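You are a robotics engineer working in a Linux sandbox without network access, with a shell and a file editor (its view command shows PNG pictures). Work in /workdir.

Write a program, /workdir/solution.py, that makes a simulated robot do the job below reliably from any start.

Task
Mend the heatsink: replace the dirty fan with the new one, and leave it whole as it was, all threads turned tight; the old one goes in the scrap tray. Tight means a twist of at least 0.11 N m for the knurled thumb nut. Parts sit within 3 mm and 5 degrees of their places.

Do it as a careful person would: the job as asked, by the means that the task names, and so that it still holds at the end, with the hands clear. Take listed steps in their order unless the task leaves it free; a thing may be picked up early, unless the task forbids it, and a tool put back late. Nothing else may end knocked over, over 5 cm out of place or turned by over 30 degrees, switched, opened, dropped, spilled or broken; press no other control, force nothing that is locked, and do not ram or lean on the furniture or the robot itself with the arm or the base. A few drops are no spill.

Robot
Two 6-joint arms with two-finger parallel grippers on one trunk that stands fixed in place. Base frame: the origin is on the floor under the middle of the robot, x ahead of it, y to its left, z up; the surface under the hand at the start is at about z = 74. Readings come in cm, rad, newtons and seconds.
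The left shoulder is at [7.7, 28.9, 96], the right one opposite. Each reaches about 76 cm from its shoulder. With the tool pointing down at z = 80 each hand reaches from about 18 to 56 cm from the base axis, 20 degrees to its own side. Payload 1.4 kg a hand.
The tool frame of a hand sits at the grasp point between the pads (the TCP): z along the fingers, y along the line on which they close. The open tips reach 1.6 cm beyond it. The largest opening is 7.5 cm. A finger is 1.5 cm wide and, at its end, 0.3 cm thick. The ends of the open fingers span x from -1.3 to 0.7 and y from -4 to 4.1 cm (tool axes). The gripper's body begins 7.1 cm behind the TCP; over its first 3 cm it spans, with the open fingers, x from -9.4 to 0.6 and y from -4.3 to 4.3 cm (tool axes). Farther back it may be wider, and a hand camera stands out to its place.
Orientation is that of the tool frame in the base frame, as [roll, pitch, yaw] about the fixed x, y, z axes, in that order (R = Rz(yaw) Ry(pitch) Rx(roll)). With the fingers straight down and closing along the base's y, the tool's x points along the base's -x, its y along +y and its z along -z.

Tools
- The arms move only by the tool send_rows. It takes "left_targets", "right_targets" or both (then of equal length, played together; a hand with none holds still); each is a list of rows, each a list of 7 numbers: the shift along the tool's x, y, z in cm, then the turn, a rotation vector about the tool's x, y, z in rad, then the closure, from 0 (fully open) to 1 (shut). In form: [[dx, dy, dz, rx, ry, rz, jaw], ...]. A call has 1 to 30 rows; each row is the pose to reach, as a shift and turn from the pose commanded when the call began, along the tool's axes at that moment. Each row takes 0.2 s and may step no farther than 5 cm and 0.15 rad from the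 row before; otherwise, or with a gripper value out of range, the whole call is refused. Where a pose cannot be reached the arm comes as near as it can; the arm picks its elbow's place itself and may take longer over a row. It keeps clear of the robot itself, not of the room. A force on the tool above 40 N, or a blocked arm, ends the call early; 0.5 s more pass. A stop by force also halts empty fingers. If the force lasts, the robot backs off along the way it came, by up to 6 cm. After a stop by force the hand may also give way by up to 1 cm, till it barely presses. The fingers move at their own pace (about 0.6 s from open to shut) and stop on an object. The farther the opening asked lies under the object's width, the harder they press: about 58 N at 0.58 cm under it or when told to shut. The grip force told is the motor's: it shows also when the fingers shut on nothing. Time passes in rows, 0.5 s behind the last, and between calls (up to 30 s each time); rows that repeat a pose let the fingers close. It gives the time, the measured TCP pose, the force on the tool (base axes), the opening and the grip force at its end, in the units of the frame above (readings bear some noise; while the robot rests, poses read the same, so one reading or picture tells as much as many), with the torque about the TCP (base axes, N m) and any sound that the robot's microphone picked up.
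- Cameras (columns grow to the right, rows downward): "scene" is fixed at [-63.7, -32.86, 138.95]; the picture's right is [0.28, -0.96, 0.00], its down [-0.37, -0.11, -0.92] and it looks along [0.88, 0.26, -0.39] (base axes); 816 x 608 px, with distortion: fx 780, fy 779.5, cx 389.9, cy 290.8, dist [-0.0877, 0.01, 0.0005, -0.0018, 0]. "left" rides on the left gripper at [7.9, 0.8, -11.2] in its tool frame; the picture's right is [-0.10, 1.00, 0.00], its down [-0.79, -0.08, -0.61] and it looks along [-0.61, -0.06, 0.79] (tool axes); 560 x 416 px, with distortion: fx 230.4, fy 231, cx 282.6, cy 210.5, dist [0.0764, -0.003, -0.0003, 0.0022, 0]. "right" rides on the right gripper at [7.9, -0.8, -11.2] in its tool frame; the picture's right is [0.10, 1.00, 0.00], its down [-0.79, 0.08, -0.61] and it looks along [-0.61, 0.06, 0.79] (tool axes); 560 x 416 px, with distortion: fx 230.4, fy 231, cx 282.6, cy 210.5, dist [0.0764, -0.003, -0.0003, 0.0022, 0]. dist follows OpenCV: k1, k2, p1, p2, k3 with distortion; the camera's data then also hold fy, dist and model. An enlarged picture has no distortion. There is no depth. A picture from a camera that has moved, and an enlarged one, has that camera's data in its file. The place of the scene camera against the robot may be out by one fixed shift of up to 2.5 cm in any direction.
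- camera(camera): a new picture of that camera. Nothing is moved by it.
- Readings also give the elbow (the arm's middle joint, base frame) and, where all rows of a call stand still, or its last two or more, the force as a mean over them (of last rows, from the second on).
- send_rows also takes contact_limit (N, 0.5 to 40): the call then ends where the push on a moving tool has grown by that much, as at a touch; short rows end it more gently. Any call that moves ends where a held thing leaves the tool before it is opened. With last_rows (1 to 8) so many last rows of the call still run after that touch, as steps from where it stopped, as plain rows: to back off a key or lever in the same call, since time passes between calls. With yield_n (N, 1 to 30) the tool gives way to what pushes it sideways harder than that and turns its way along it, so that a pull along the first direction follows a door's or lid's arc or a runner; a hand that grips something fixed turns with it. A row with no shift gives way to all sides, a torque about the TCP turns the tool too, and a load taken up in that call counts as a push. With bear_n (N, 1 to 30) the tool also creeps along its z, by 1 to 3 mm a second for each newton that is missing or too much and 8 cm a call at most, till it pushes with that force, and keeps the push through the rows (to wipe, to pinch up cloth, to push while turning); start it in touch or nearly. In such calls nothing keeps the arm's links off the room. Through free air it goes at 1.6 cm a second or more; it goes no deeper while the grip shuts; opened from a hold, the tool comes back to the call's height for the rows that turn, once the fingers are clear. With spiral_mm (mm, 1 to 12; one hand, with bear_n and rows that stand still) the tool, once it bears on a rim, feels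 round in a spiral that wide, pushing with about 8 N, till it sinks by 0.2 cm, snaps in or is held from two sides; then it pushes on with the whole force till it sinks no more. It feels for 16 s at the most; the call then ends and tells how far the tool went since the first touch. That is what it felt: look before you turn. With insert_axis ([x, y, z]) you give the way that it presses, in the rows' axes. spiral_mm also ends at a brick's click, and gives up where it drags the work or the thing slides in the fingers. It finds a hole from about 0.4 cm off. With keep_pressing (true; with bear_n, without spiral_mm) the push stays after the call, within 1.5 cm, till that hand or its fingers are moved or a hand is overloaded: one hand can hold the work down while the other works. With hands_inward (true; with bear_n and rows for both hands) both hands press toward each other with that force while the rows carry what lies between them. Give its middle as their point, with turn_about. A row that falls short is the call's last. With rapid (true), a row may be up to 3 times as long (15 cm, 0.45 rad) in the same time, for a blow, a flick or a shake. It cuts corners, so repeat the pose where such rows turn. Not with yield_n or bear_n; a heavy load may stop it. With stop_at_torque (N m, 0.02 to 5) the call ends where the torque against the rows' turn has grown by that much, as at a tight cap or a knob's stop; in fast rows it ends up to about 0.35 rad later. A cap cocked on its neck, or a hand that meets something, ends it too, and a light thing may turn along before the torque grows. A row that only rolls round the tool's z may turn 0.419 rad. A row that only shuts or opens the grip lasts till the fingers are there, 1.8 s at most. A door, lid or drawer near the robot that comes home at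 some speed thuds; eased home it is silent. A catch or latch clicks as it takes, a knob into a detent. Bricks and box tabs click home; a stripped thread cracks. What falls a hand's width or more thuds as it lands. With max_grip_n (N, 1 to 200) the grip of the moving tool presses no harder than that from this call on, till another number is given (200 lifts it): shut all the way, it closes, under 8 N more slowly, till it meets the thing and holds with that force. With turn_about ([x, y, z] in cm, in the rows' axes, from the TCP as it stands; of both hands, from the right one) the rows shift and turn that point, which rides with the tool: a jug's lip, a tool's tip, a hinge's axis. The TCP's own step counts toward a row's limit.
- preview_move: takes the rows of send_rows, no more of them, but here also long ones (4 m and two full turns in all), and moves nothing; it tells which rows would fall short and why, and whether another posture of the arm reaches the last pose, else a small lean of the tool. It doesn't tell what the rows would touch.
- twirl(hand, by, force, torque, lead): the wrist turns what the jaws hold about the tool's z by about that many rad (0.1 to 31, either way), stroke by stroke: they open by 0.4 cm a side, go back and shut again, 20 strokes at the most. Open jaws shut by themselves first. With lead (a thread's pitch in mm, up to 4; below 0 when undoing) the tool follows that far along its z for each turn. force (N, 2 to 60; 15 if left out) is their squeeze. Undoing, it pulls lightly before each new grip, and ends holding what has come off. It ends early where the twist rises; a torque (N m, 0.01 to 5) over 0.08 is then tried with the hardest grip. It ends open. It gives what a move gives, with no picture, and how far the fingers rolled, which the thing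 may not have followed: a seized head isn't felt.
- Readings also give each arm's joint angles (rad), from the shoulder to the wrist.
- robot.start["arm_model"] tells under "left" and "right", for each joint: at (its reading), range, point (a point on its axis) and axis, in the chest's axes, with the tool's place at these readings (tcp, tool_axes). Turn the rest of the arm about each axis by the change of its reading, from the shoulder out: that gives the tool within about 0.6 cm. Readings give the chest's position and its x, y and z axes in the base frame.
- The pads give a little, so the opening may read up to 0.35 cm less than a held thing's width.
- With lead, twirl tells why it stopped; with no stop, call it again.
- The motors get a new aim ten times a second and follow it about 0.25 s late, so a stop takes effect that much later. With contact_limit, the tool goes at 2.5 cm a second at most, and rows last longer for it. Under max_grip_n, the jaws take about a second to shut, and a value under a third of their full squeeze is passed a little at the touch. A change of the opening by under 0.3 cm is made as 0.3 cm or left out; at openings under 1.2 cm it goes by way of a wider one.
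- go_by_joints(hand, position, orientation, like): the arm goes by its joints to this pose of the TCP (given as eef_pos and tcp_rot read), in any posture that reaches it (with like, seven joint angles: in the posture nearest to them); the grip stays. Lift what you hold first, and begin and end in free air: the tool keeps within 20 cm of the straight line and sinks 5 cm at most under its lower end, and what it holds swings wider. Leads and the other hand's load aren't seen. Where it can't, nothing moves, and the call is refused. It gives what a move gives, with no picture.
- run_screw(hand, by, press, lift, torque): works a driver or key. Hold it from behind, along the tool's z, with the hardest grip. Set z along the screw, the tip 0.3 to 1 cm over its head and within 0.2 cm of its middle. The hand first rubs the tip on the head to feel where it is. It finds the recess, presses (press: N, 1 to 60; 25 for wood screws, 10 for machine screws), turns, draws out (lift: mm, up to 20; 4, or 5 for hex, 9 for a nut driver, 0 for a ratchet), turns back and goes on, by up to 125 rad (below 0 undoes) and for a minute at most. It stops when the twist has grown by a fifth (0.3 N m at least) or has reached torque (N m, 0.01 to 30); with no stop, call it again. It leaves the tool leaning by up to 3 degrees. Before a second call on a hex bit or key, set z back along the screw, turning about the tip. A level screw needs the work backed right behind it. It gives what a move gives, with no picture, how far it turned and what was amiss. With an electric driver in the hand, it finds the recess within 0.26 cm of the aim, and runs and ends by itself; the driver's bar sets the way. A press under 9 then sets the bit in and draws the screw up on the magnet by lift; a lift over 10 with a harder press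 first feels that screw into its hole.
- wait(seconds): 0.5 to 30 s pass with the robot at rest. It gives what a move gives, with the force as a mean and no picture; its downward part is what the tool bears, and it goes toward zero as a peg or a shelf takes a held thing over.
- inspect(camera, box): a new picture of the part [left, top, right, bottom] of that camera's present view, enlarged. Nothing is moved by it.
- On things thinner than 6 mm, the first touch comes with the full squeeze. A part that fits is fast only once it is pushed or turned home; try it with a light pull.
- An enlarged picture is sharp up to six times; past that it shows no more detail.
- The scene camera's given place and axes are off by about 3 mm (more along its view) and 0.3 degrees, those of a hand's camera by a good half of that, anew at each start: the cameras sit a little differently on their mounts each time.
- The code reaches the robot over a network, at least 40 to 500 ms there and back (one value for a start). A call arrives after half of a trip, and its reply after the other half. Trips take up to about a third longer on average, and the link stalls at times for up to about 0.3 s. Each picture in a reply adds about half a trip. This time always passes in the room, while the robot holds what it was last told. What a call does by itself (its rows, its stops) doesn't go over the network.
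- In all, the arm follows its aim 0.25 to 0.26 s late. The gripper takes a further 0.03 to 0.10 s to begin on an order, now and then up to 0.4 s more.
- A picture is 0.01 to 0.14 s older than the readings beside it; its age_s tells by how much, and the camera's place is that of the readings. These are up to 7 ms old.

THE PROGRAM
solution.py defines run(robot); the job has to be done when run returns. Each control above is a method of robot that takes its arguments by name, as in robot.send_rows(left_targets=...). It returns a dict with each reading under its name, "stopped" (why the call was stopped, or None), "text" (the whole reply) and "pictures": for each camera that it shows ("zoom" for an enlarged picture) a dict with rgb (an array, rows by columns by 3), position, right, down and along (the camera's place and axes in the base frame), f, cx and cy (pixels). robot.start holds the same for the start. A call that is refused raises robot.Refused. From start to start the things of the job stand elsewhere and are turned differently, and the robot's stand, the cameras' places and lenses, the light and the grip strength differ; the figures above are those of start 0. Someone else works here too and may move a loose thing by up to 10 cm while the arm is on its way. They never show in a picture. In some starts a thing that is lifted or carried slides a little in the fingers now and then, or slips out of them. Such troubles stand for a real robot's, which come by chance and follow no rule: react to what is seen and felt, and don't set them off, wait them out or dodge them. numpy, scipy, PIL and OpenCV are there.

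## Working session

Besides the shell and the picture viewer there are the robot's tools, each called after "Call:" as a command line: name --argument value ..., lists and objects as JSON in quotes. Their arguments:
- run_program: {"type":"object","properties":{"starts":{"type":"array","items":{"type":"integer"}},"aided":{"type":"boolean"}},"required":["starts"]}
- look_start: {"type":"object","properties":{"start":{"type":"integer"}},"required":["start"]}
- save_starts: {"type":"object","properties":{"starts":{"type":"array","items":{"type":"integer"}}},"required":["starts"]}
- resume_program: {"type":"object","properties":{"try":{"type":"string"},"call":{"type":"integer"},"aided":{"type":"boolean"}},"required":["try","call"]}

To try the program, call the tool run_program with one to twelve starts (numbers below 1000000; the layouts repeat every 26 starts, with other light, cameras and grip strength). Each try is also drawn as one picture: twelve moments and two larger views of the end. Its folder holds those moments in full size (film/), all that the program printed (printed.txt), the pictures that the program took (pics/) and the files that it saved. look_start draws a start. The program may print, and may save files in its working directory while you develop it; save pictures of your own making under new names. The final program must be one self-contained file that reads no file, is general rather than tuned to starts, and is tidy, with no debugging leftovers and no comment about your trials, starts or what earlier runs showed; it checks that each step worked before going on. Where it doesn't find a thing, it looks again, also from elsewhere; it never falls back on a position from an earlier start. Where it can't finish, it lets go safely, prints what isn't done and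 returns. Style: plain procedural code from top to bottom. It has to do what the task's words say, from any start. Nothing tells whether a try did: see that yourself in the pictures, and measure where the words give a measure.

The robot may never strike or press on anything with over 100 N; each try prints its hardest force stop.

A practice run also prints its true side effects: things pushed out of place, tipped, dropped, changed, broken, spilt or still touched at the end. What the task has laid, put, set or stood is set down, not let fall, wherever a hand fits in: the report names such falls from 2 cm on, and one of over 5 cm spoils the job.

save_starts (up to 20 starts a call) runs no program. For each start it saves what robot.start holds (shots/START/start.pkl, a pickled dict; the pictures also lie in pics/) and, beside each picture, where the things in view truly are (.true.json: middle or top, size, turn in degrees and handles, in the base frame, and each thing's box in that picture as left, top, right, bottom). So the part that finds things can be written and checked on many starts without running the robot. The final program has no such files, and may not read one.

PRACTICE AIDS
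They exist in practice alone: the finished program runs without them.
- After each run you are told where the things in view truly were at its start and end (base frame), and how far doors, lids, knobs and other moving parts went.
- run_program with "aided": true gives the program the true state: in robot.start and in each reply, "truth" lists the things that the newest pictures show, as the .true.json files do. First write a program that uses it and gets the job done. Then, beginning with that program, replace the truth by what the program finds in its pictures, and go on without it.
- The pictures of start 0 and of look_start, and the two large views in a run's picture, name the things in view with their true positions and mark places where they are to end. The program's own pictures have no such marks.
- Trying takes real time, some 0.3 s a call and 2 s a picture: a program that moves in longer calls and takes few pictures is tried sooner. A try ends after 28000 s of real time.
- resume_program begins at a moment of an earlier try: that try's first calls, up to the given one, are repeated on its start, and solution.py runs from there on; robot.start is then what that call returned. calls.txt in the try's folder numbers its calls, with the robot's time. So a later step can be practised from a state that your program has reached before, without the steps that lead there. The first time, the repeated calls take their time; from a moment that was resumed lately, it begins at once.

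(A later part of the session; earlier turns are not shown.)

```bash
cd /workdir && cat src/d_arm.py
```

```text
# ---------------------------------------------------------------- the arms
# The arms are not where they read. A Kalman filter learns their errors, and the heatsink's place,
# from every picture of the heatsink's base plate.

S = {}
JOINTS = [0, 1, 3, 4, 5, 6]
PER_ARM = 36


def reading(reply, hand):
    return pose(Rotation.from_euler('xyz', reply[hand + '_tcp_rot']).as_matrix(), reply[hand + '_eef_pos'])


def camera_pose(picture):
    return rigid([picture['right'], picture['down'], picture['along']], picture['position'])


def setup(robot):
    S.update(robot=robot, errors=np.zeros(2 * PER_ARM + 3), doubt=np.eye(2 * PER_ARM + 3), things={}, detours=[])
    for i, hand in enumerate(HANDS):
        lens, tool = robot.start['pictures'][hand], reading(robot.start, hand)
        mount = inv(tool) @ camera_pose(lens)
        S[hand] = dict(name=hand, model=robot.start['arm_model'][hand], lens=lens, given=mount, mount=mount,
                       columns=np.arange(PER_ARM) + i * PER_ARM, command=tool, adrift=True, width=7.5,
                       load=None, barred=[], looks=0, gauged=False, trained=False)
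    note(robot.start)


def note(reply):
    for hand in HANDS:
        if hand + '_tcp_rot' in reply:
            S[hand].update(read=reading(reply, hand), joints=np.array(reply[hand + '_joint angles'])[JOINTS],
                           opening=reply[hand + '_opening'], twist=reply[hand + '_torque'][2])
    return reply


def call(control, **arguments):
    return note(getattr(S['robot'], control)(**arguments))


def chain(arm, joints):
    """Tool pose, Jacobian, joint axes and points on them at these joint angles."""
    model, T, axes, points = arm['model'], pose(p=(0, 0, 96)), [], []
    for i, angle in zip(JOINTS, joints):
        axis, point = unit(np.array(model['axis'][i])), np.array(model['point'][i])
        axes.append(T[:3, :3] @ axis)
        points.append(app(T, point))
        R = rotv(axis * (angle - model['at'][i]))
        T = T @ pose(R, point - R @ point)
    T, axes, points = T @ rigid(model['tool_axes'], model['tcp']), np.array(axes), np.array(points)
    return T, np.vstack([np.cross(axes, T[:3, 3] - points).T, axes.T]), axes, points


def bearing(arm, place):
    d = place[:2] - np.array(arm['model']['point'][0][:2])
    return np.degrees(np.arctan2(d[1], d[0]))


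def heading(arm, T):
    """The tool's turn about the vertical, counted from the side on which the wrist can reach it."""
    ahead = bearing(arm, T[:3, 3])
    return ahead + wrap(np.degrees(np.arctan2(-T[0, 1], T[1, 1])) - ahead)


def joints_for(arm, T):
    """Joint angles for tool pose T, and how far they keep from their stops (below 0: out of reach)."""
    ahead, sense = bearing(arm, T[:3, 3]), arm['model']['axis'][0][2]
    joints = np.array([sense * rad(ahead), 0.6, 1.3, 1.2, 1.57, sense * rad(ahead - heading(arm, T))])
    low, high = np.array(arm['model']['range'])[JOINTS].T
    for _ in range(20):
        tool, J = chain(arm, joints)[:2]
        miss = diff(T, tool)
        if abs(miss).max() < 1e-3:
            return joints, min(((joints - low) * [1, 1, 0.6, 1, 1, 1]).min(),
                               ((high - joints) * [1, 1, 1, 2, 1, 1.5]).min())
        step = np.linalg.solve(J.T @ J + 1e-9 * np.eye(6), J.T @ miss)
        joints = joints + step * min(1, 0.4 / abs(step).max())
    return joints, -1.0


def lever(offset):
    """How a small shift and turn about a point moves a frame at this offset from it."""
    A = np.eye(6)
    A[:3, 3:] = np.cross(np.eye(3), offset).T
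    return A


def sensitivity(arm, joints):
    """How the tool's pose depends on the errors: the joints' offsets, scales and sag, the arm's
    stand, the tool's seat, and a part that holds only near the present posture."""
    T, J, axes, points = chain(arm, joints)
    middle = [0.5, 0.7, 1.2, 1.3, 1.57, 0]
    sag = (np.cross(points[5] - points, [0, 0, -1.0]) * axes).sum(1)
    F = np.zeros((6, len(S['errors'])))
    F[:, arm['columns']] = np.c_[J * rad(2), J * (joints - middle) * rad(0.2), J * sag * rad(0.06),
                                 lever(T[:3, 3] - [42, 0, 80]) * np.repeat([0.5, rad(0.5)], 3),
                                 np.kron(np.eye(2), T[:3, :3]) * np.repeat([0.05, rad(0.3)], 3),
                                 np.diag([0.1, 0.1, 0.06, rad(0.15), rad(0.15), rad(0.15)])]
    return F, J


def where(arm):
    """The tool's true pose as well as it is known, with the play in the shoulder."""
    F, J = sensitivity(arm, arm['joints'])
    lag = np.linalg.solve(J, diff(arm['command'], arm['read']))[0]
    return shift(arm['read'], F @ S['errors'] - J[:, 0] * rad(0.14) * np.tanh(lag / rad(0.1)))


def aim(arm, T, rounds=2):
    """The command that takes the tool to the true pose T."""
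    command = T
    for _ in range(rounds):
        command = shift(T, -sensitivity(arm, joints_for(arm, command)[0])[0] @ S['errors'])
    return command


def learn(arm, seen, information):
    """Updates the errors and the heatsink's place from the pose in which the heatsink was seen.
    The other things were placed against the heatsink and follow it, unless it has really moved."""
    sink, P = S['things']['sink'], S['doubt']
    miss = diff(seen, sink['pose'])
    H = -lever(sink['pose'][:3, 3] - where(arm)[:3, 3]) @ sensitivity(arm, arm['joints'])[0]
    H[[0, 1, 5], [-3, -2, -1]] = 1, 1, rad(3)
    noise = 0.5 * np.linalg.inv(information + 1e-3 * np.eye(6)) + np.diag([0.01] * 3 + [0.0005] * 3) ** 2
    surprise = miss @ np.linalg.solve(H @ P @ H.T + noise, miss)
    moved = arm['trained'] and (surprise > 40 or P[-1, -1] > 4)
    P[-3:, -3:] += np.eye(3) * (4 if moved else 1e-4)
    gain = P @ H.T @ np.linalg.inv(H @ P @ H.T + noise)
    S['errors'] += gain @ miss
    S['doubt'] = P - gain @ H @ P
    x, y, turn = S['errors'][-3:]
    middle = sink['pose'][:3, 3]
    change = pose(rz(3 * turn), middle + [x, y, 0]) @ pose(p=-middle)
    for thing in [sink] if moved else S['things'].values():
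        if not thing['mounted']:
            thing['pose'] = change @ thing['pose']
    S['errors'][-3:] = 0
    DBG['learn'] = (miss, surprise)


def path(arm, A, B, step):
    """Poses from A to B, at most step cm and 0.14 rad apart, that keep the wrist off its stop."""
    a, b = heading(arm, A), heading(arm, B)
    level = rz(-a) @ A[:3, :3]
    lean, way = logr(rz(-b) @ B[:3, :3] @ level.T), B[:3, 3] - A[:3, 3]
    n = int(max(norm(way) / step, norm(lean + [0, 0, rad(b - a)]) / 0.14)) + 1
    return [pose(rz(a + (b - a) * s) @ rotv(lean * s) @ level, A[:3, 3] + way * s) for s in np.arange(1, n + 1) / n]


def send(arm, commands, step=3.0, **options):
    """Runs the arm through the commands; raises RuntimeError if it is stopped or falls short."""
    commands = [C for A, B in zip([arm['command']] + commands, commands) for C in path(arm, A, B, step)]
    while commands:
        batch, commands, before = commands[:30], commands[30:], arm['joints']
        rows = [inv(arm['command']) @ C for C in batch]
        rows = [np.r_[R[:3, 3], logr(R[:3, :3]), 1 - arm['width'] / 7.5].tolist() for R in rows]
        reply = call('send_rows', **{arm['name'] + '_targets': rows}, **options)
        arm['command'] = batch[-1]
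        local, fade = arm['columns'][-6:], np.exp(-0.03 - norm(arm['joints'] - before))
        S['errors'][local] *= fade
        S['doubt'][local] *= fade
        S['doubt'][:, local] *= fade
        S['doubt'][local, local] += 1 - fade ** 2
        trouble = reply['stopped'] or next((key for key in reply if 'out of reach' in key), None)
        if trouble:
            arm['barred'].append((batch + commands)[-1])
            arm.update(command=arm['read'], adrift=True)
            raise RuntimeError(trouble)


def move(arm, T, step=0.4):
    send(arm, [aim(arm, T)], step)


def jaws(arm, width, force=200):
    arm['width'] = width
    send(arm, [arm['command']], max_grip_n=force)


def settle(arm, T, tolerance):
    """Takes out what the joints' friction leaves of the way to T."""
    for _ in range(4):
        miss = diff(T, where(arm))
        if norm(miss[:3]) > 1.2:
            raise RuntimeError('the hand is held up')
        if norm(miss[:2]) < tolerance and abs(miss[2]) < 1.5 * tolerance:
            return
        send(arm, [shift(arm['command'], 0.8 * miss)] * 2)


# ---------------------------------------------------------------- getting about

def place_of(name):
    thing = S['things'][name]
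    return S['things']['sink']['pose'] @ thing['pose'] if thing['mounted'] else thing['pose']


def kind_of(name):
    return 'nut' if 'nut' in name else name


def solid(name, T, margin=0.0):
    a, b, high = SIZE[kind_of(name)]
    return app(T, corners(a + margin, b + margin, high + margin, -margin))


def pinch(point, yaw, tilt):
    """The tool leaning by tilt degrees, with the lowest corners of its fingers level with the point."""
    t = rad(tilt)
    low = max(1.58 * np.cos(t) + 0.7 * np.sin(t), 1.5 * np.cos(t) - 0.45 * np.sin(t))
    return pose(rz(yaw) @ rotv([0, -t, 0]) @ np.diag([-1.0, 1, -1]), point + rz(yaw) @ [-0.12 - 0.01 * tilt, 0, low])


def hand_points(width):
    """Points on the fingers, the gripper's body and the camera, in the tool's frame."""
    fingers = ((0.7, 1.55, 0.3), (-0.45, 1.45, 0.3), (0.7, 0, 0.4), (-1.65, 0, 0.4), (0.7, -2.2, 1),
               (-3.6, -2.2, 1), (0.7, -4.7, 2), (-3, -4.7, 2), (-6.2, -4.7, 2))
    camera = ((3.5, -12), (6.2, -12.3), (9.6, -9.7), (11.3, -11.9))
    return np.array([(x, s * (width / 2 + thick), z) for s in (-1, 1) for x, z, thick in fingers]
                    + [(x, y, z) for x in (-9.4, -7, -4.4, -2, 0.6) for y in (-4.6, -2.3, 0, 2.3, 4.6) for z in (-7.1, -11)]
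                    + [(x, y, z) for x, z in camera for y in (-3, 0, 3)])


def rise_needed(T, points, skip=(), gap=0.8):
    """How much higher than T the points must be to clear the things and the robot's shelf by gap.
    The robot itself keeps the bulk of the wrist farther from the shelf than that."""
    points, shelf, need = app(T, points), pose(p=(0, 0, TABLE)), 0.0
    boxes = [(points, shelf, (15, 45, 12)), (app(T, corners(6.3, 4.3, -10, -13) - [5.7, 0, 0]), shelf, (16.7, 45, 14.5))]
    for name, thing in S['things'].items():
        if name not in skip and not thing['mounted'] and name not in (S['left']['load'], S['right']['load']):
            sizes = [(8, 6.5, 1), (6, 4.2, 5.8), (3.4, 3.4, 11.6)] if name == 'sink' else [SIZE[kind_of(name)]]
            level = pose(rz(yaw_of(thing['pose'])), thing['pose'][:3, 3])
            boxes += [(points, level, size) for size in sizes]
    for places, frame, (a, b, high) in boxes:
        local = app(inv(frame), places)
        over = (abs(local[:, 0]) < a + gap) & (abs(local[:, 1]) < b + gap)
        if over.any():
            need = max(need, high + gap - local[over, 2].min())
    return need


def effort(arm, T, width, skip=(), rise=0.0):
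    """The cost of working at T and up to rise above it; 30 or more: it collides or is out of reach."""
    command = aim(arm, T, 1)
    margin = min(joints_for(arm, up(command, z))[1] for z in {0.0, rise})
    hit = rise_needed(T, hand_points(width), skip)
    barred = any(norm(diff(command, B) * [1, 1, 0.3, 9, 9, 9]) < 2.2 for B in arm['barred'])
    grounded = app(T, hand_points(width))[:, 2].min() < TABLE + 0.1
    return (100 * (margin < 0.08 or grounded) + 30 * (hit > 0) + 10 * hit + 50 * barred + 10 * max(0, 0.45 - margin)
            + abs(heading(arm, T) - bearing(arm, T[:3, 3])) / 150)


def eased(arm, T):
    """T, leaned outward as far as it takes to keep the wrist off its stop."""
    outward = rz(bearing(arm, T[:3, 3])) @ [0, -1, 0]
    leaning = (shift(T, np.r_[0, 0, 0, rad(a) * outward]) for a in range(0, 41, 4))
    return next((L for L in leaning if joints_for(arm, L)[1] > 0.1), T)


def lift(arm):
    send(arm, [eased(arm, up(arm['command'], z)) for z in (1.0, 2.0, 3.0)], 0.6)


def go(arm, T, width=None):
    """Goes up, over whatever is in the way, and down to T."""
    start = where(arm)
    points = hand_points(max(arm['opening'], width or 0))
    if arm['load']:
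        points = np.vstack([points, solid(arm['load'], arm['held'])])
    way = [start] + path(arm, start, T, 1.5)
    z = np.array([X[2, 3] + rise_needed(X, points, gap=1.5) for X in way])
    z = np.max([z, np.r_[z[1:], 0], np.r_[0, z[:-1]]], 0)
    z = np.minimum(np.maximum.accumulate(z), np.maximum.accumulate(z[::-1])[::-1])
    commands = [eased(arm, aim(arm, up(X, height - X[2, 3]))) for X, height in zip(way, z)]
    if z[0] > start[2, 3] + 0.3 or arm['adrift']:
        send(arm, commands[:1], 1.0)
    if arm['adrift']:
        call('go_by_joints', hand=arm['name'], position=commands[0][:3, 3].tolist(),
             orientation=Rotation.from_matrix(commands[0][:3, :3]).as_euler('xyz').tolist(),
             like=np.insert(arm['joints'], 2, 0).tolist())
        arm['adrift'] = False
    if width is not None:
        arm['width'] = width
    send(arm, commands[1:] + [eased(arm, aim(arm, T))], 1.8)


def park(arm):
    home = pinch(np.array([27, 37 if arm['name'] == 'left' else -37, TABLE + 26]), 0, 0)
    if norm(diff(where(arm), home)[:3]) > 4:
        go(arm, home)


def travel(arm, T, width=None):
    park(S['left' if arm['name'] == 'right' else 'right'])
    go(arm, T, width)
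```

```bash
cd /workdir && cat src/e_look.py
```

```text
# ---------------------------------------------------------------- looking

ENOUGH = {'sink': 0.8, 'rest': 0.75, 'tray': 0.7, 'new fan': 0.6, 'dirty fan': 0.6, 'filter': 0.55,
          'guard': 0.58, 'nut': 0.45}
NUT_SLACK = (0.5, 0.5, 0.1, 0.005, 0.005, 0.15)
MAP_MIDDLE, MAP_RADIUS, MAP_CELL = np.array([42, 0, TABLE]), 34, 0.5
MAP_PLACES = MAP_MIDDLE + np.moveaxis(np.mgrid[-68:69, -68:69, 0:1][..., 0], 0, -1) * MAP_CELL
# The left hand's x, y, turn and tilt for looks over the table; the right hand mirrors them.
SURVEY_VIEWS = (((34, 10, -20, 20), (32, 13, -40, 0), (32, 13, 40, 0)),
                ((30, 13, 0, 0), (28, 25, 0, 0), (36, 2, 0, 8), (42, 20, 0, 25)),
                ((26, 2, -80, 0), (26, 2, 80, 0), (44, 0, -30, 20)))
FINGER_SOLIDS = ([(-4.1, 0, -2.65), (-1.75, -0.12, 0.1), (-0.45, -0.14, 1.4), (0.85, -0.1, 1.55),
                  (0.85, 0.25, 1.55), (0.85, 0.75, -1.4), (-4.1, 0.9, -2.65)],
                 [(0.85, 0.75, -1.4), (0.85, 2.1, -4.7), (0.85, 0, -1.4), (-4.1, 0, -2.65), (-6.3, 0, -4.7),
                  (-9.4, 0, -7.1), (-9.4, 3, -7.1), (0.85, 2.6, -7.1)])


def develop(arm, picture, bare=False):
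    """The picture with the camera's true pose and, unless bare, the hand and its load masked."""
    tool = where(arm)
    picture = dict(picture, camera=tool @ arm['mount'] @ inv(arm['given']) @ inv(arm['read']) @ camera_pose(picture))
    solids = [app(tool, (np.array(P) + [0, arm['opening'] / 2, 0]) * [1, s, 1]) for P in FINGER_SOLIDS for s in (-1, 1)]
    solids.append(app(tool, corners(5.3, 9, -5.5, -13) + [-5.3, 0, 0]))
    if arm['load']:
        solids.append(solid(arm['load'], tool @ arm['held'], 0.25))
    return cover(picture, [] if bare else solids)


def snap(arm, points=None):
    """A picture of the hand's camera, enlarged round the points if any are given."""
    if points is None:
        return call('camera', camera=arm['name'])['pictures'][arm['name']]
    uv = project(dict(arm['lens'], camera=where(arm) @ arm['mount']), points)
    size = np.array(arm['lens']['rgb'].shape[1::-1])
    low = np.clip(uv.min(0), 0, size - 40)
    box = np.r_[low, np.clip(uv.max(0), low + 40, size)].astype(int).tolist()
    return call('inspect', camera=arm['name'], box=box)['pictures']['zoom']


def calibrate_mount(arm):
    """Finds how the camera sits on the hand from the outline of the fingers."""
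    tool = where(arm)
    picture = develop(arm, snap(arm, app(tool, corners(3, arm['opening'] / 2 + 2, 2, -4))), bare=True)
    seen, share, _ = fit(picture, tool, lambda eye: finger_outline(arm['opening']),
                         (0.4, 0.4, 0.4, 0.006, 0.006, 0.006), (12, 9, 6, 4, 3, 2, 1.5))
    if share > 0.6:
        arm['mount'] = inv(seen) @ tool @ arm['mount']
    return share > 0.75


def stack_outline(eye):
    """The plate, with few points on its shadowy near edges, and whatever is uppermost on the studs."""
    plate = sink_outline(eye)
    top = next((name for name in ('guard', 'filter', 'dirty fan', 'new fan') if name in S['things'] and seated(name)), None)
    if top:
        upper = OUTLINE[top](eye - [0, 0, SEAT[top]])
        upper[:, 2] += SEAT[top]
    else:
        upper = np.vstack([line((x, y, 6.3), (x, y, 9.6), (1, 0, 0), 0, 30, 0.2) for x, y in STUDS.values()])
    return np.vstack([plate[plate[:, 2] > 0.5], plate[plate[:, 2] < 0.5][::5], upper])


def sink_in(arm, raw, radius=0):
    """The heatsink's pose and the fit's information in a picture, or None."""
    picture, sink, spread = develop(arm, raw), place_of('sink'), np.array([1, 1, 1, 0.03, 0.03, 0.05])
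    for wide in (False, True) if radius else (False,):
        rough, share, _ = (detect(picture, 'sink', turned(sink, 'sink', 18), radius, 2 * spread) if wide
                           else fit(picture, sink, sink_outline, spread))
        plain = share >= ENOUGH['sink']
        level = fit(picture, pose(rz(yaw_of(rough)), rough[:3, 3]), sink_outline, spread * [1, 1, 1, 0.01, 0.01, 1])[0]
        fits = [fit(picture, start, stack_outline, 0.4 * spread, (12, 10, 8, 6, 4, 3, 2, 1.5)[first:])
                for start in ((level, rough) if plain else (sink,)) for first in (0, 4)]
        seen, whole, information = max(fits, key=lambda result: result[1])
        DBG['sink'], DBG['stack'] = share, whole
        if whole > (0.3 if plain else 0.6):
            return seen, information
    return None


def snap_sink(arm):
    sink = place_of('sink')
    return snap(arm, np.vstack([solid('sink', sink, 1.0), app(sink, corners(3.3, 3.3, 11.8))]))


def see_sink(arm):
    """Brings the arm's errors and the heatsink's place up to date. The hand must not touch anything."""
    before, raw = place_of('sink'), snap_sink(arm)
    sight = sink_in(arm, raw, 4)
    if sight is None:
        S['things']['sink']['sure'] = False
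        raise RuntimeError('the heatsink is not where it was')
    learn(arm, *sight)
    if arm['trained'] and norm(diff(place_of('sink'), before) * [1, 1, 0, 0, 0, 5]) > 0.6:
        raise RuntimeError('the heatsink has moved')
    return raw


def remember(name, T, mounted=False):
    S['things'][name] = dict(pose=inv(place_of('sink')) @ T if mounted else T, mounted=mounted, sure=True)


def sight_of(arm, name, expected, spread, radius, raw=None, bare=False):
    """The thing's pose near the expected one, or None."""
    kind = kind_of(name)
    picture = develop(arm, raw or snap(arm, solid(name, expected, 1.0 + 0.4 * radius)), bare)
    if kind == 'nut':
        picture = shrunk(picture, min(1, 22 * norm(picture['camera'][:3, 3] - expected[:3, 3]) / picture['f']))
    if kind in ('rest', 'tray'):
        picture = cover(picture, [solid(other, place_of(other), 0.3) for other in ('guard', 'filter', 'dirty fan', 'sink')
                                  if other in S['things']])
    seen, share, _ = fit(picture, expected, OUTLINE[kind], spread)
    if share < ENOUGH[kind] + 0.15:
        seen, share, _ = max((seen, share, None), detect(picture, kind, turned(expected, kind, 12), radius, spread),
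                             key=lambda result: result[1])
    S['picture'] = picture
    DBG['sight'] = (picture, seen, share)
    return seen if share >= ENOUGH[kind] and has_tint(picture, seen, kind) else None


def hub_label(T, radius):
    """The writing on the hub of the fan at T, from the last picture, in the fan's own axes."""
    steps = np.arange(-radius, radius, 0.025)
    grid = np.stack(np.meshgrid(steps, steps, [2.44]), -1)[:, :, 0]
    grey = sample(S['picture']['rgb'].astype(np.float32).mean(2), project(S['picture'], app(T, grid)))
    inside = np.hypot(grid[..., 0], grid[..., 1]) < 0.95
    return cv2.GaussianBlur(np.where(inside, grey, np.median(grey[inside])), (0, 0), 1)


def locate(arm, name):
    """Looks at a thing from close by and notes its pose; raises RuntimeError if it has left its place."""
    thing, expected = S['things'][name], place_of(name)
    slack = {'nut': NUT_SLACK, 'rest': (0.5, 0.5, 0.2, 0.002, 0.002, 0.03),
             'tray': (0.5, 0.5, 0.2, 0.002, 0.002, 0.03)}.get(kind_of(name), (0.5, 0.5, 0.4, 0.03, 0.03, 0.1))
    seen = sight_of(arm, name, expected, slack, 2.5)
    if seen is None:
        thing['sure'] = False
        raise RuntimeError('the %s is not where it was' % name)
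    if name == 'dirty fan' and thing['mounted']:
        S['label'] = hub_label(seen, 0.9)
    if name == 'new fan' and 'label' in S:
        seen = max((seen @ spin(a) for a in (0, 90, 180, 270)),
                   key=lambda T: cv2.matchTemplate(hub_label(T, 1.05), S['label'], cv2.TM_CCOEFF_NORMED).max())
    remember(name, seen, thing['mounted'])
    return seen


def check_hold(arm, raw=None):
    """Measures how the load lies in the fingers now, if it stands out from its background."""
    name, tool = arm['load'], where(arm)
    if not holds(arm, name):
        raise RuntimeError('the %s has left the fingers' % name)
    slack = (0.3, 0.3, 0.1, 0.01, 0.01, 0.001) if kind_of(name) == 'nut' else (0.3, 0.3, 0.3, 0.1, 0.1, 0.1)
    seen = sight_of(arm, name, tool @ arm['held'], slack, 1.0, raw, bare=True)
    if seen is not None:
        arm['held'] = inv(tool) @ seen


def use(arm):
    """Learns an arm's errors round the heatsink before it first works."""
    if arm['trained']:
        return
    for turn, distance, tilt in ((0, 14, 0), (-65, 12, 0), (65, 12, 0), (0, 12, 24)):
        point = app(place_of('sink'), (0, 0, 3))
        views = [pinch(point, bearing(arm, point) + k * turn, t) @ pose(p=(0, 0, -distance))
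                 for k in (1, 0.5) for t in range(tilt, 41, 8)]
        view = next((T for T in views if effort(arm, T, 7.5) < 3), None)
        if view is not None:
            travel(arm, view, 7.5)
            see_sink(arm)
    arm['trained'] = True


def pick_out(arm, raw, names):
    """Notes those of the big things that show in a wide picture."""
    for name in names:
        picture = develop(arm, raw)
        if name != 'sink':
            sink = place_of('sink')
            picture = cover(picture, [solid('sink', sink, 0.3), app(sink, corners(3.5, 3.5, 11.3))])
        loose = 2.0 if name == 'sink' else 0.6
        guesses = [turned(pose(p=(42, 0, TABLE + z)), name) for z in ((-2, 2) if name == 'sink' else (0,))]
        seen, share, _ = max((detect(picture, name, g, 34, loose * np.array([1, 1, 1, 0.03, 0.03, 0.2])) for g in guesses),
                             key=lambda result: result[1])
        shown = visible(picture, seen, OUTLINE[name])[4].mean()
        if share > ENOUGH[name] + 0.1 and shown > (0.75 if name == 'sink' else 0.6):
            remember(name, pose(rz(yaw_of(seen)), (*seen[:2, 3], TABLE)))


def chart_table(arm, raw):
    """Adds to the map of bare table what this picture shows of it: smooth, bright and joined to the heatsink."""
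    image, shown = from_above(develop(arm, raw), MAP_MIDDLE, MAP_RADIUS, MAP_CELL)
    level = np.log(image + 25)
    slope = np.hypot(cv2.Sobel(level, cv2.CV_32F, 1, 0), cv2.Sobel(level, cv2.CV_32F, 0, 1)).max(2) / 8
    local = abs(app(inv(place_of('sink')), MAP_PLACES))
    ring = shown & (abs(np.maximum(local[..., 0] - 8, local[..., 1] - 6.5) - 2) < 1)
    if ring.any():
        bright = image.mean(2) > 0.6 * np.percentile(image.mean(2)[ring], 75)
        patches = cv2.connectedComponents(np.uint8(shown & bright & (slope < 0.035)), connectivity=4)[1]
        S['bare'] = S.get('bare', False) | np.isin(patches, patches[ring & (patches > 0)])


def survey(names):
    """Looks over the table with both hands, from as many places as it takes to find the things."""
    for views in SURVEY_VIEWS:
        for side, arm in ((1, S['left']), (-1, S['right'])):
            for x, y, yaw, tilt in views:
                missing = [name for name in names if not S['things'].get(name, {}).get('sure')]
                if not missing and arm['looks'] > 2:
                    break
                travel(arm, pinch(np.array([x, side * y, TABLE + 23]), side * yaw, tilt), None if arm['load'] else 7.5)
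                arm['looks'] += 1
                if not arm['gauged'] and not arm['trained']:
                    arm['gauged'] = calibrate_mount(arm)
                raw = snap(arm)
                if 'sink' in missing:
                    pick_out(arm, raw, ['sink'])
                    S['doubt'][-3:, -3:] += 9 * np.eye(3)
                sight = S['things'].get('sink', {}).get('sure') and sink_in(arm, raw, 8)
                if sight:
                    learn(arm, *sight)
                    chart_table(arm, raw)
                    pick_out(arm, raw, [name for name in missing if name != 'sink'])
    missing = [name for name in names if not S['things'].get(name, {}).get('sure')]
    if missing:
        raise RuntimeError('not found: ' + ', '.join(missing))
```

```bash
cd /workdir && cat src/f_parts.py
```

```text
# ---------------------------------------------------------------- carrying parts

STUDS = {'first nut': (2.5, 2.5), 'second nut': (-2.5, -2.5)}
STUD_TIP = 9.8
SEAT = {'dirty fan': 5.8, 'new fan': 5.8, 'filter': 8.3, 'guard': 9.0, 'nut': 9.15}
# How high above a part's foot the fingers end, how wide they open for it, and what they read on it.
GRASP = {'dirty fan': (0.9, 7.5, 5.96), 'new fan': (0.9, 7.5, 5.96), 'filter': (0.33, 7.5, 5.96),
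         'guard': (0.27, 7.5, 5.57), 'nut': (1.05, 3.6, 1.66)}
NUT_TILT = 13


def holder(name):
    return next((S[hand] for hand in HANDS if S[hand]['load'] == name), None)


def holds(arm, name):
    return abs(arm['opening'] - GRASP[kind_of(name)][2]) < 0.25


def on_base(base, T):
    return T if base is None else place_of(base) @ T


def grasps_on(name):
    """The tool's poses on a part, each with a cost. A nut that lies is taken at a slant to stand it up."""
    kind = kind_of(name)
    if lies(place_of(name)):
        return [(0, inv(LYING) @ pinch(np.array([0, 0, 0.25]), side, tilt))
                for side, tilt in ((0, -40), (180, 48), (0, 0), (180, 0), (0, 20), (180, 20))]
    return [(abs(tilt - 10) / 15, pinch(np.array([0, 0, GRASP[kind][0]]), side, tilt))
            for tilt in ((NUT_TILT, 0, 26, -20) if kind == 'nut' else (8, 0, 16, 24, 31, 37, -10, -22, -34))
            for side in range(0, 360, 45 if kind == 'nut' else 90)]


def choose(name, base, goals):
    """The arm, its pose on the part and the goal that cost least. Goals are (extra cost, pose on base)."""
    kind, arm = kind_of(name), holder(name)
    width, off_studs = GRASP[kind][1], STUD_TIP + 1.2 - SEAT[kind]
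    if arm:
        grasps = [(0, arm, inv(arm['held']))]
    else:
        skip, rise = (('sink',), off_studs) if S['things'][name]['mounted'] else ((name, 'rest', 'tray'), 3.5)
        grasps = [(cost + 0.5 * (not S[hand]['trained']) + effort(S[hand], place_of(name) @ grasp, width, skip, rise), S[hand], grasp)
                  for hand in HANDS for cost, grasp in grasps_on(name)]
    plan = (100,)
    for cost, arm, grasp in sorted(grasps, key=lambda item: item[0]):
        for extra, goal in goals:
            if cost + extra < plan[0]:
                there = effort(arm, on_base(base, goal) @ grasp, width, (name, base), off_studs if base == 'sink' else 3.0)
                plan = min(plan, (cost + extra + there, arm, grasp, goal), key=lambda item: item[0])
    DBG['plan'] = plan
    if plan[0] >= 100:
        raise RuntimeError('no arm can take the %s there' % name)
    return plan


def fetch(name, base, goals):
    """Gets the part into a hand that can take it to one of the goals; gives the arm and the goal."""
    if holder(name):
        _, arm, _, goal = choose(name, base, goals)
        return arm, goal
    kind = kind_of(name)
    for _ in range(4):
        _, arm, grasp, goal = choose(name, base, goals)
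        use(arm)
        planned, mounted = place_of(name), S['things'][name]['mounted']
        travel(arm, up(planned @ grasp, 3.5), GRASP[kind][1])
        if mounted:
            see_sink(arm)
        if norm(diff(locate(arm, name), planned) * [1, 1, 1, 6, 6, 6]) < 1.5:
            break
    move(arm, up(place_of(name) @ grasp, 0.6))
    if mounted:
        see_sink(arm)
    part = locate(arm, name)
    move(arm, part @ grasp, 0.2)
    settle(arm, part @ grasp, 0.06 if mounted else 0.1)
    send(arm, [up(arm['command'], diff(arm['read'], arm['command'])[2])])
    jaws(arm, 0, 25)
    DBG['grasp'](diff(where(arm), part @ grasp))
    if not holds(arm, name) or abs(diff(where(arm), part @ grasp)[2]) > (0.2 if kind == 'filter' else 0.35):
        raise RuntimeError('the fingers did not close well on the %s' % name)
    arm.update(load=name, held=inv(where(arm)) @ part)
    arm['held'][1, 3] = 0
    move(arm, up(part @ grasp, STUD_TIP + 1.2 - SEAT[kind] if mounted else 2.5), 0.25)
    remember(name, where(arm) @ arm['held'])
    if mounted:
        see_sink(arm)
    return arm, goal


def let_go(arm, T, mounted=False):
    """Opens the fingers on the load, which rests at T, and lifts the hand clear."""
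    name = arm['load']
    if not holds(arm, name):
        raise RuntimeError('the %s has left the fingers' % name)
    jaws(arm, GRASP[kind_of(name)][1])
    arm['load'] = None
    remember(name, T, mounted)
    lift(arm)


def lay(name, base, goals):
    """Sets a part down at one of the goals and sees that it lies there."""
    just_seen = base is None or not S['things'][base]['sure']
    find(name)
    find(base)
    arm, goal = fetch(name, base, goals)
    travel(arm, up(on_base(base, goal) @ inv(arm['held']), 3.0))
    if not just_seen:
        planned = place_of(base)
        if norm(diff(locate(arm, base), planned)[:2]) > 1.5:
            raise RuntimeError('the %s has moved' % base)
    check_hold(arm)
    target = on_base(base, goal)
    move(arm, up(target @ inv(arm['held']), -0.4), 0.25)
    let_go(arm, target)
    seen = locate(arm, name)
    if norm(diff(seen, target)[:2]) > 2 or abs(lean_of(seen) - lean_of(target)) > 10:
        raise RuntimeError('the %s does not lie well' % name)


def load_on_sink(arm):
    """The pose of the load in the heatsink's frame, by sight alone: it holds while the load touches."""
    sight = sink_in(arm, snap_sink(arm))
    if kind_of(arm['load']) != 'nut':
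        check_hold(arm)
    return inv(sight[0] if sight else place_of('sink')) @ where(arm) @ arm['held']


def thread_on(arm, goal, depth, entered):
    """Lowers the load onto the studs' tips and rubs it toward its place until it goes on by entered cm."""
    def tool(height):
        return place_of('sink') @ up(goal, STUD_TIP + height - goal[2, 3]) @ inv(arm['held'])

    travel(arm, tool(1.2))
    for _ in range(5):
        see_sink(arm)
        check_hold(arm)
        move(arm, tool(0.3), 0.2)
        see_sink(arm)
        settle(arm, tool(0.25), 0.07)
        DBG['hover'] = diff(where(arm), tool(0.25))
        send(arm, [up(arm['command'], -0.25 - depth)], 0.15)
        for radius in (0.08, 0.12, 0.16, 0.2, None):
            part = load_on_sink(arm)
            DBG['peck'](part, goal)
            miss = diff(place_of('sink') @ goal, place_of('sink') @ part) * [1, 1, 0, 0, 0, 1]
            if part[2, 3] < STUD_TIP - entered and lean_of(part) < 3 and norm(miss[:2]) < 0.25:
                return
            if radius is None or norm(miss[:2]) > 0.4 or lean_of(part) > 3:
                break
            centre = shift(arm['command'], 0.8 * miss)
            send(arm, [shift(centre, np.r_[rz(a) @ (radius, 0, 0), 0, 0, 0]) for a in range(0, 420, 60)] + [centre])
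        move(arm, tool(1.2), 0.3)
    raise RuntimeError('the %s does not go onto the studs' % arm['load'])


def seated(name):
    T = S['things'][name]['pose']
    return (S['things'][name]['mounted'] and norm(T[:2, 3]) < 0.2 and abs(T[2, 3] - SEAT[name]) < 0.2
            and lean_of(T) < 3 and abs(wrap(yaw_of(T), 90)) < 3)


def mount(name):
    """Puts a part onto the studs the way round that it belongs, by way of the table if the wrist
    cannot turn it so far at once, and sees that it sits."""
    find('sink')
    find(name)
    goals = [(20 * (a != 0), pose(rz(a), (0, 0, SEAT[name]))) for a in (0, 90, 180, 270)]
    arm, goal = fetch(name, 'sink', goals)
    while abs(yaw_of(goal)) > 1 and S['detours'].count(name) < 2:
        S['detours'].append(name)
        lay(name, None, [(cost + abs(yaw_of(inv(place_of('sink')) @ T)) / 15, T) for cost, T in free_places(name)])
        arm, goal = fetch(name, 'sink', goals)
    thread_on(arm, goal, 0.7, 0.3)
    move(arm, place_of('sink') @ up(goal, -0.4) @ inv(arm['held']), 0.25)
    part = load_on_sink(arm)
    DBG['peck'](part, goal)
    if part[2, 3] > SEAT[name] + 0.3:
        raise RuntimeError('the %s sticks on the studs' % name)
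    let_go(arm, place_of('sink') @ goal, mounted=True)
    see_sink(arm)
    locate(arm, name)
    if not seated(name):
        raise RuntimeError('the %s does not sit flat' % name)


def free_places(name):
    """Goals on bare table, with room round them, well within reach."""
    bare = S['bare'].copy()
    for other, thing in S['things'].items():
        if other != name and not thing['mounted'] and not holder(other):
            local, (a, b, _) = abs(app(inv(thing['pose']), MAP_PLACES)), SIZE[kind_of(other)]
            bare &= np.hypot(local[..., 0], local[..., 1]) > 2.5 if a < 1 else (local[..., 0] > a) | (local[..., 1] > b)
    room = cv2.distanceTransform(np.uint8(bare), cv2.DIST_L2, 5) * MAP_CELL - SIZE[kind_of(name)][0]
    x, y = MAP_PLACES[..., 0], MAP_PLACES[..., 1]
    cost = 0.5 * np.maximum(0, 7 - room) + 2 * np.maximum(0, 3 - room) + 50 * (room < 1) + 0.15 * np.hypot(x - 36, y) + np.maximum(0, 27 - x)
    places = []
    for _ in range(12):
        best = np.unravel_index(cost.argmin(), cost.shape)
        places.append((cost[best], MAP_PLACES[best]))
        cost[np.linalg.norm(MAP_PLACES - MAP_PLACES[best], axis=2) < 3.5] = 1000
    return [(extra - places[0][0], pose(rz(a), place)) for extra, place in places for a in range(0, 360, 45)]


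def stand_nut(name):
    """Stands a nut on the table. One that lies is first laid better if no hand can right it from there."""
    for _ in range(3):
        goals = free_places(name)
        slants = [grasp for _, grasp in grasps_on(name)[:2]] if lies(place_of(name)) else []
        lay(name, None, goals + [(cost + 15 + min(effort(S[hand], T @ LYING @ grasp, 3.6, (name,), 3.5) for hand in HANDS),
                                  T @ LYING) for grasp in slants for cost, T in goals[:40]])
        if not lies(place_of(name)):
            return
    raise RuntimeError('the %s cannot be stood up' % name)


def ground(place):
    """How high above the table a part lies at this place."""
    for base, height in (('sink', 1.0), ('rest', 1.1), ('tray', 0.4)):
        if (abs(app(inv(place_of(base)), place))[:2] < SIZE[base][:2]).all():
            return height
    return 0.0


def look_at(spot, distance, turn=0):
    """Points a free hand at a spot, its camera away from the robot's shelf; gives the arm, or None."""
    def cost(arm, a, tilt, T):
        return (effort(arm, T, 7.5) + tilt / 10 + abs(a - turn) / 50 + (not arm['trained'])
                + max(0, 24 - (T @ arm['mount'])[0, 3]) / 2)

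    views = [(S[hand], a, tilt, pinch(spot, bearing(S[hand], spot) + a, tilt) @ pose(p=(0, 0, -distance)))
             for hand in HANDS if not S[hand]['load'] for a in (0, -50, 50, -100, 100) for tilt in (0, 10, 20, 30)]
    arm, _, _, view = best = min(views, key=lambda item: cost(*item))
    if cost(*best) < 30:
        use(arm)
        travel(arm, view, 7.5)
        return arm


def search_round(arm, name, spot):
    """The pose of a part that rests within about 11 cm of the spot, or None. Likely places get a closer look."""
    def view(place, radius):
        known = [solid(other, place_of(other), 0.2) for other, thing in S['things'].items()
                 if kind_of(other) in GRASP and thing['sure'] and not holder(other)]
        cooler = [app(place_of('sink'), box) for box in (corners(4.2, 4, 6, 1), corners(6, 2.8, 4.5, 1))]
        return cover(develop(arm, snap(arm, place + corners(radius, radius, 0))), known + cooler)

    def guesses(place):
        return [turned(pose(p=place) @ resting, kind) for resting in ([np.eye(4), LYING] if kind == 'nut' else [np.eye(4)])]

    kind, places = kind_of(name), []
    slack = NUT_SLACK if kind == 'nut' else (1, 1, 0.6, 0.1, 0.1, 0.2)
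    picture = view(spot, 9)
    hints = [fit(picture, T, OUTLINE[kind], slack) for group in guesses(spot)
             for T in search(picture, group, OUTLINE[kind], SIZE[kind], 12, 12)]
    for hint, share, _ in sorted(hints, key=lambda result: -result[1]):
        place = np.r_[app(hint, (0, 0, 1.5))[:2], TABLE + ground(hint[:3, 3])]
        if share < 0.3 or len(places) > 2 or any(norm(place - other) < 2 for other in places):
            continue
        places.append(place)
        close = view(place, SIZE[kind][0] + 2.5)
        seen, share, _ = max((detect(close, kind, group, 2.5, slack, 12) for group in guesses(place)), key=lambda result: result[1])
        DBG['hunt'](name, close, seen, share)
        if share > max(ENOUGH[kind], 0.55) and visible(close, seen, OUTLINE[kind])[4].mean() > 0.7:
            return seen
    return None


def hunt(name):
    """Looks for a part on the stack, if it was last there, and then in widening rings on the table."""
    kind, last = kind_of(name), place_of(name)
    local = inv(place_of('sink')) @ last
    if norm(local[:2, 3]) < 5 and local[2, 3] > 5:
        seat = place_of('sink') @ pose(rz(yaw_of(local)), (*STUDS.get(name, (0, 0)), SEAT[kind]))
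        arm = look_at(seat[:3, 3] - [0, 0, 4], 9)
        if arm:
            see_sink(arm)
            seen = sight_of(arm, name, up(seat, 0.2), NUT_SLACK if kind == 'nut' else (1, 1, 1, 0.2, 0.2, 0.2),
                            0.5 if kind == 'nut' else 2.5)
            if seen is not None:
                return remember(name, seen, mounted=True)
    for radius, count, turn in ((0, 1, 0), (0, 1, 100), (0, 1, -100), (10, 6, 0), (10, 3, 100), (10, 3, -100), (21, 12, 0)):
        for k in range(count):
            spot = np.r_[last[:2, 3], TABLE + 0.3] + rz(360 * k / count + turn) @ [radius, 0, 0]
            arm = spot[0] > 8 and look_at(np.maximum(spot, [19, -99, 0]), 16, turn)
            seen = search_round(arm, name, np.maximum(spot, [17, -99, 0])) if arm else None
            if seen is not None:
                return remember(name, seen)
    raise RuntimeError('the %s is nowhere to be seen' % name)


def find(name):
    """Finds a thing again if it has left its place."""
    if name is None or holder(name) or S['things'][name]['sure']:
        return
    if kind_of(name) in GRASP:
        hunt(name)
    else:
        survey([name])
```

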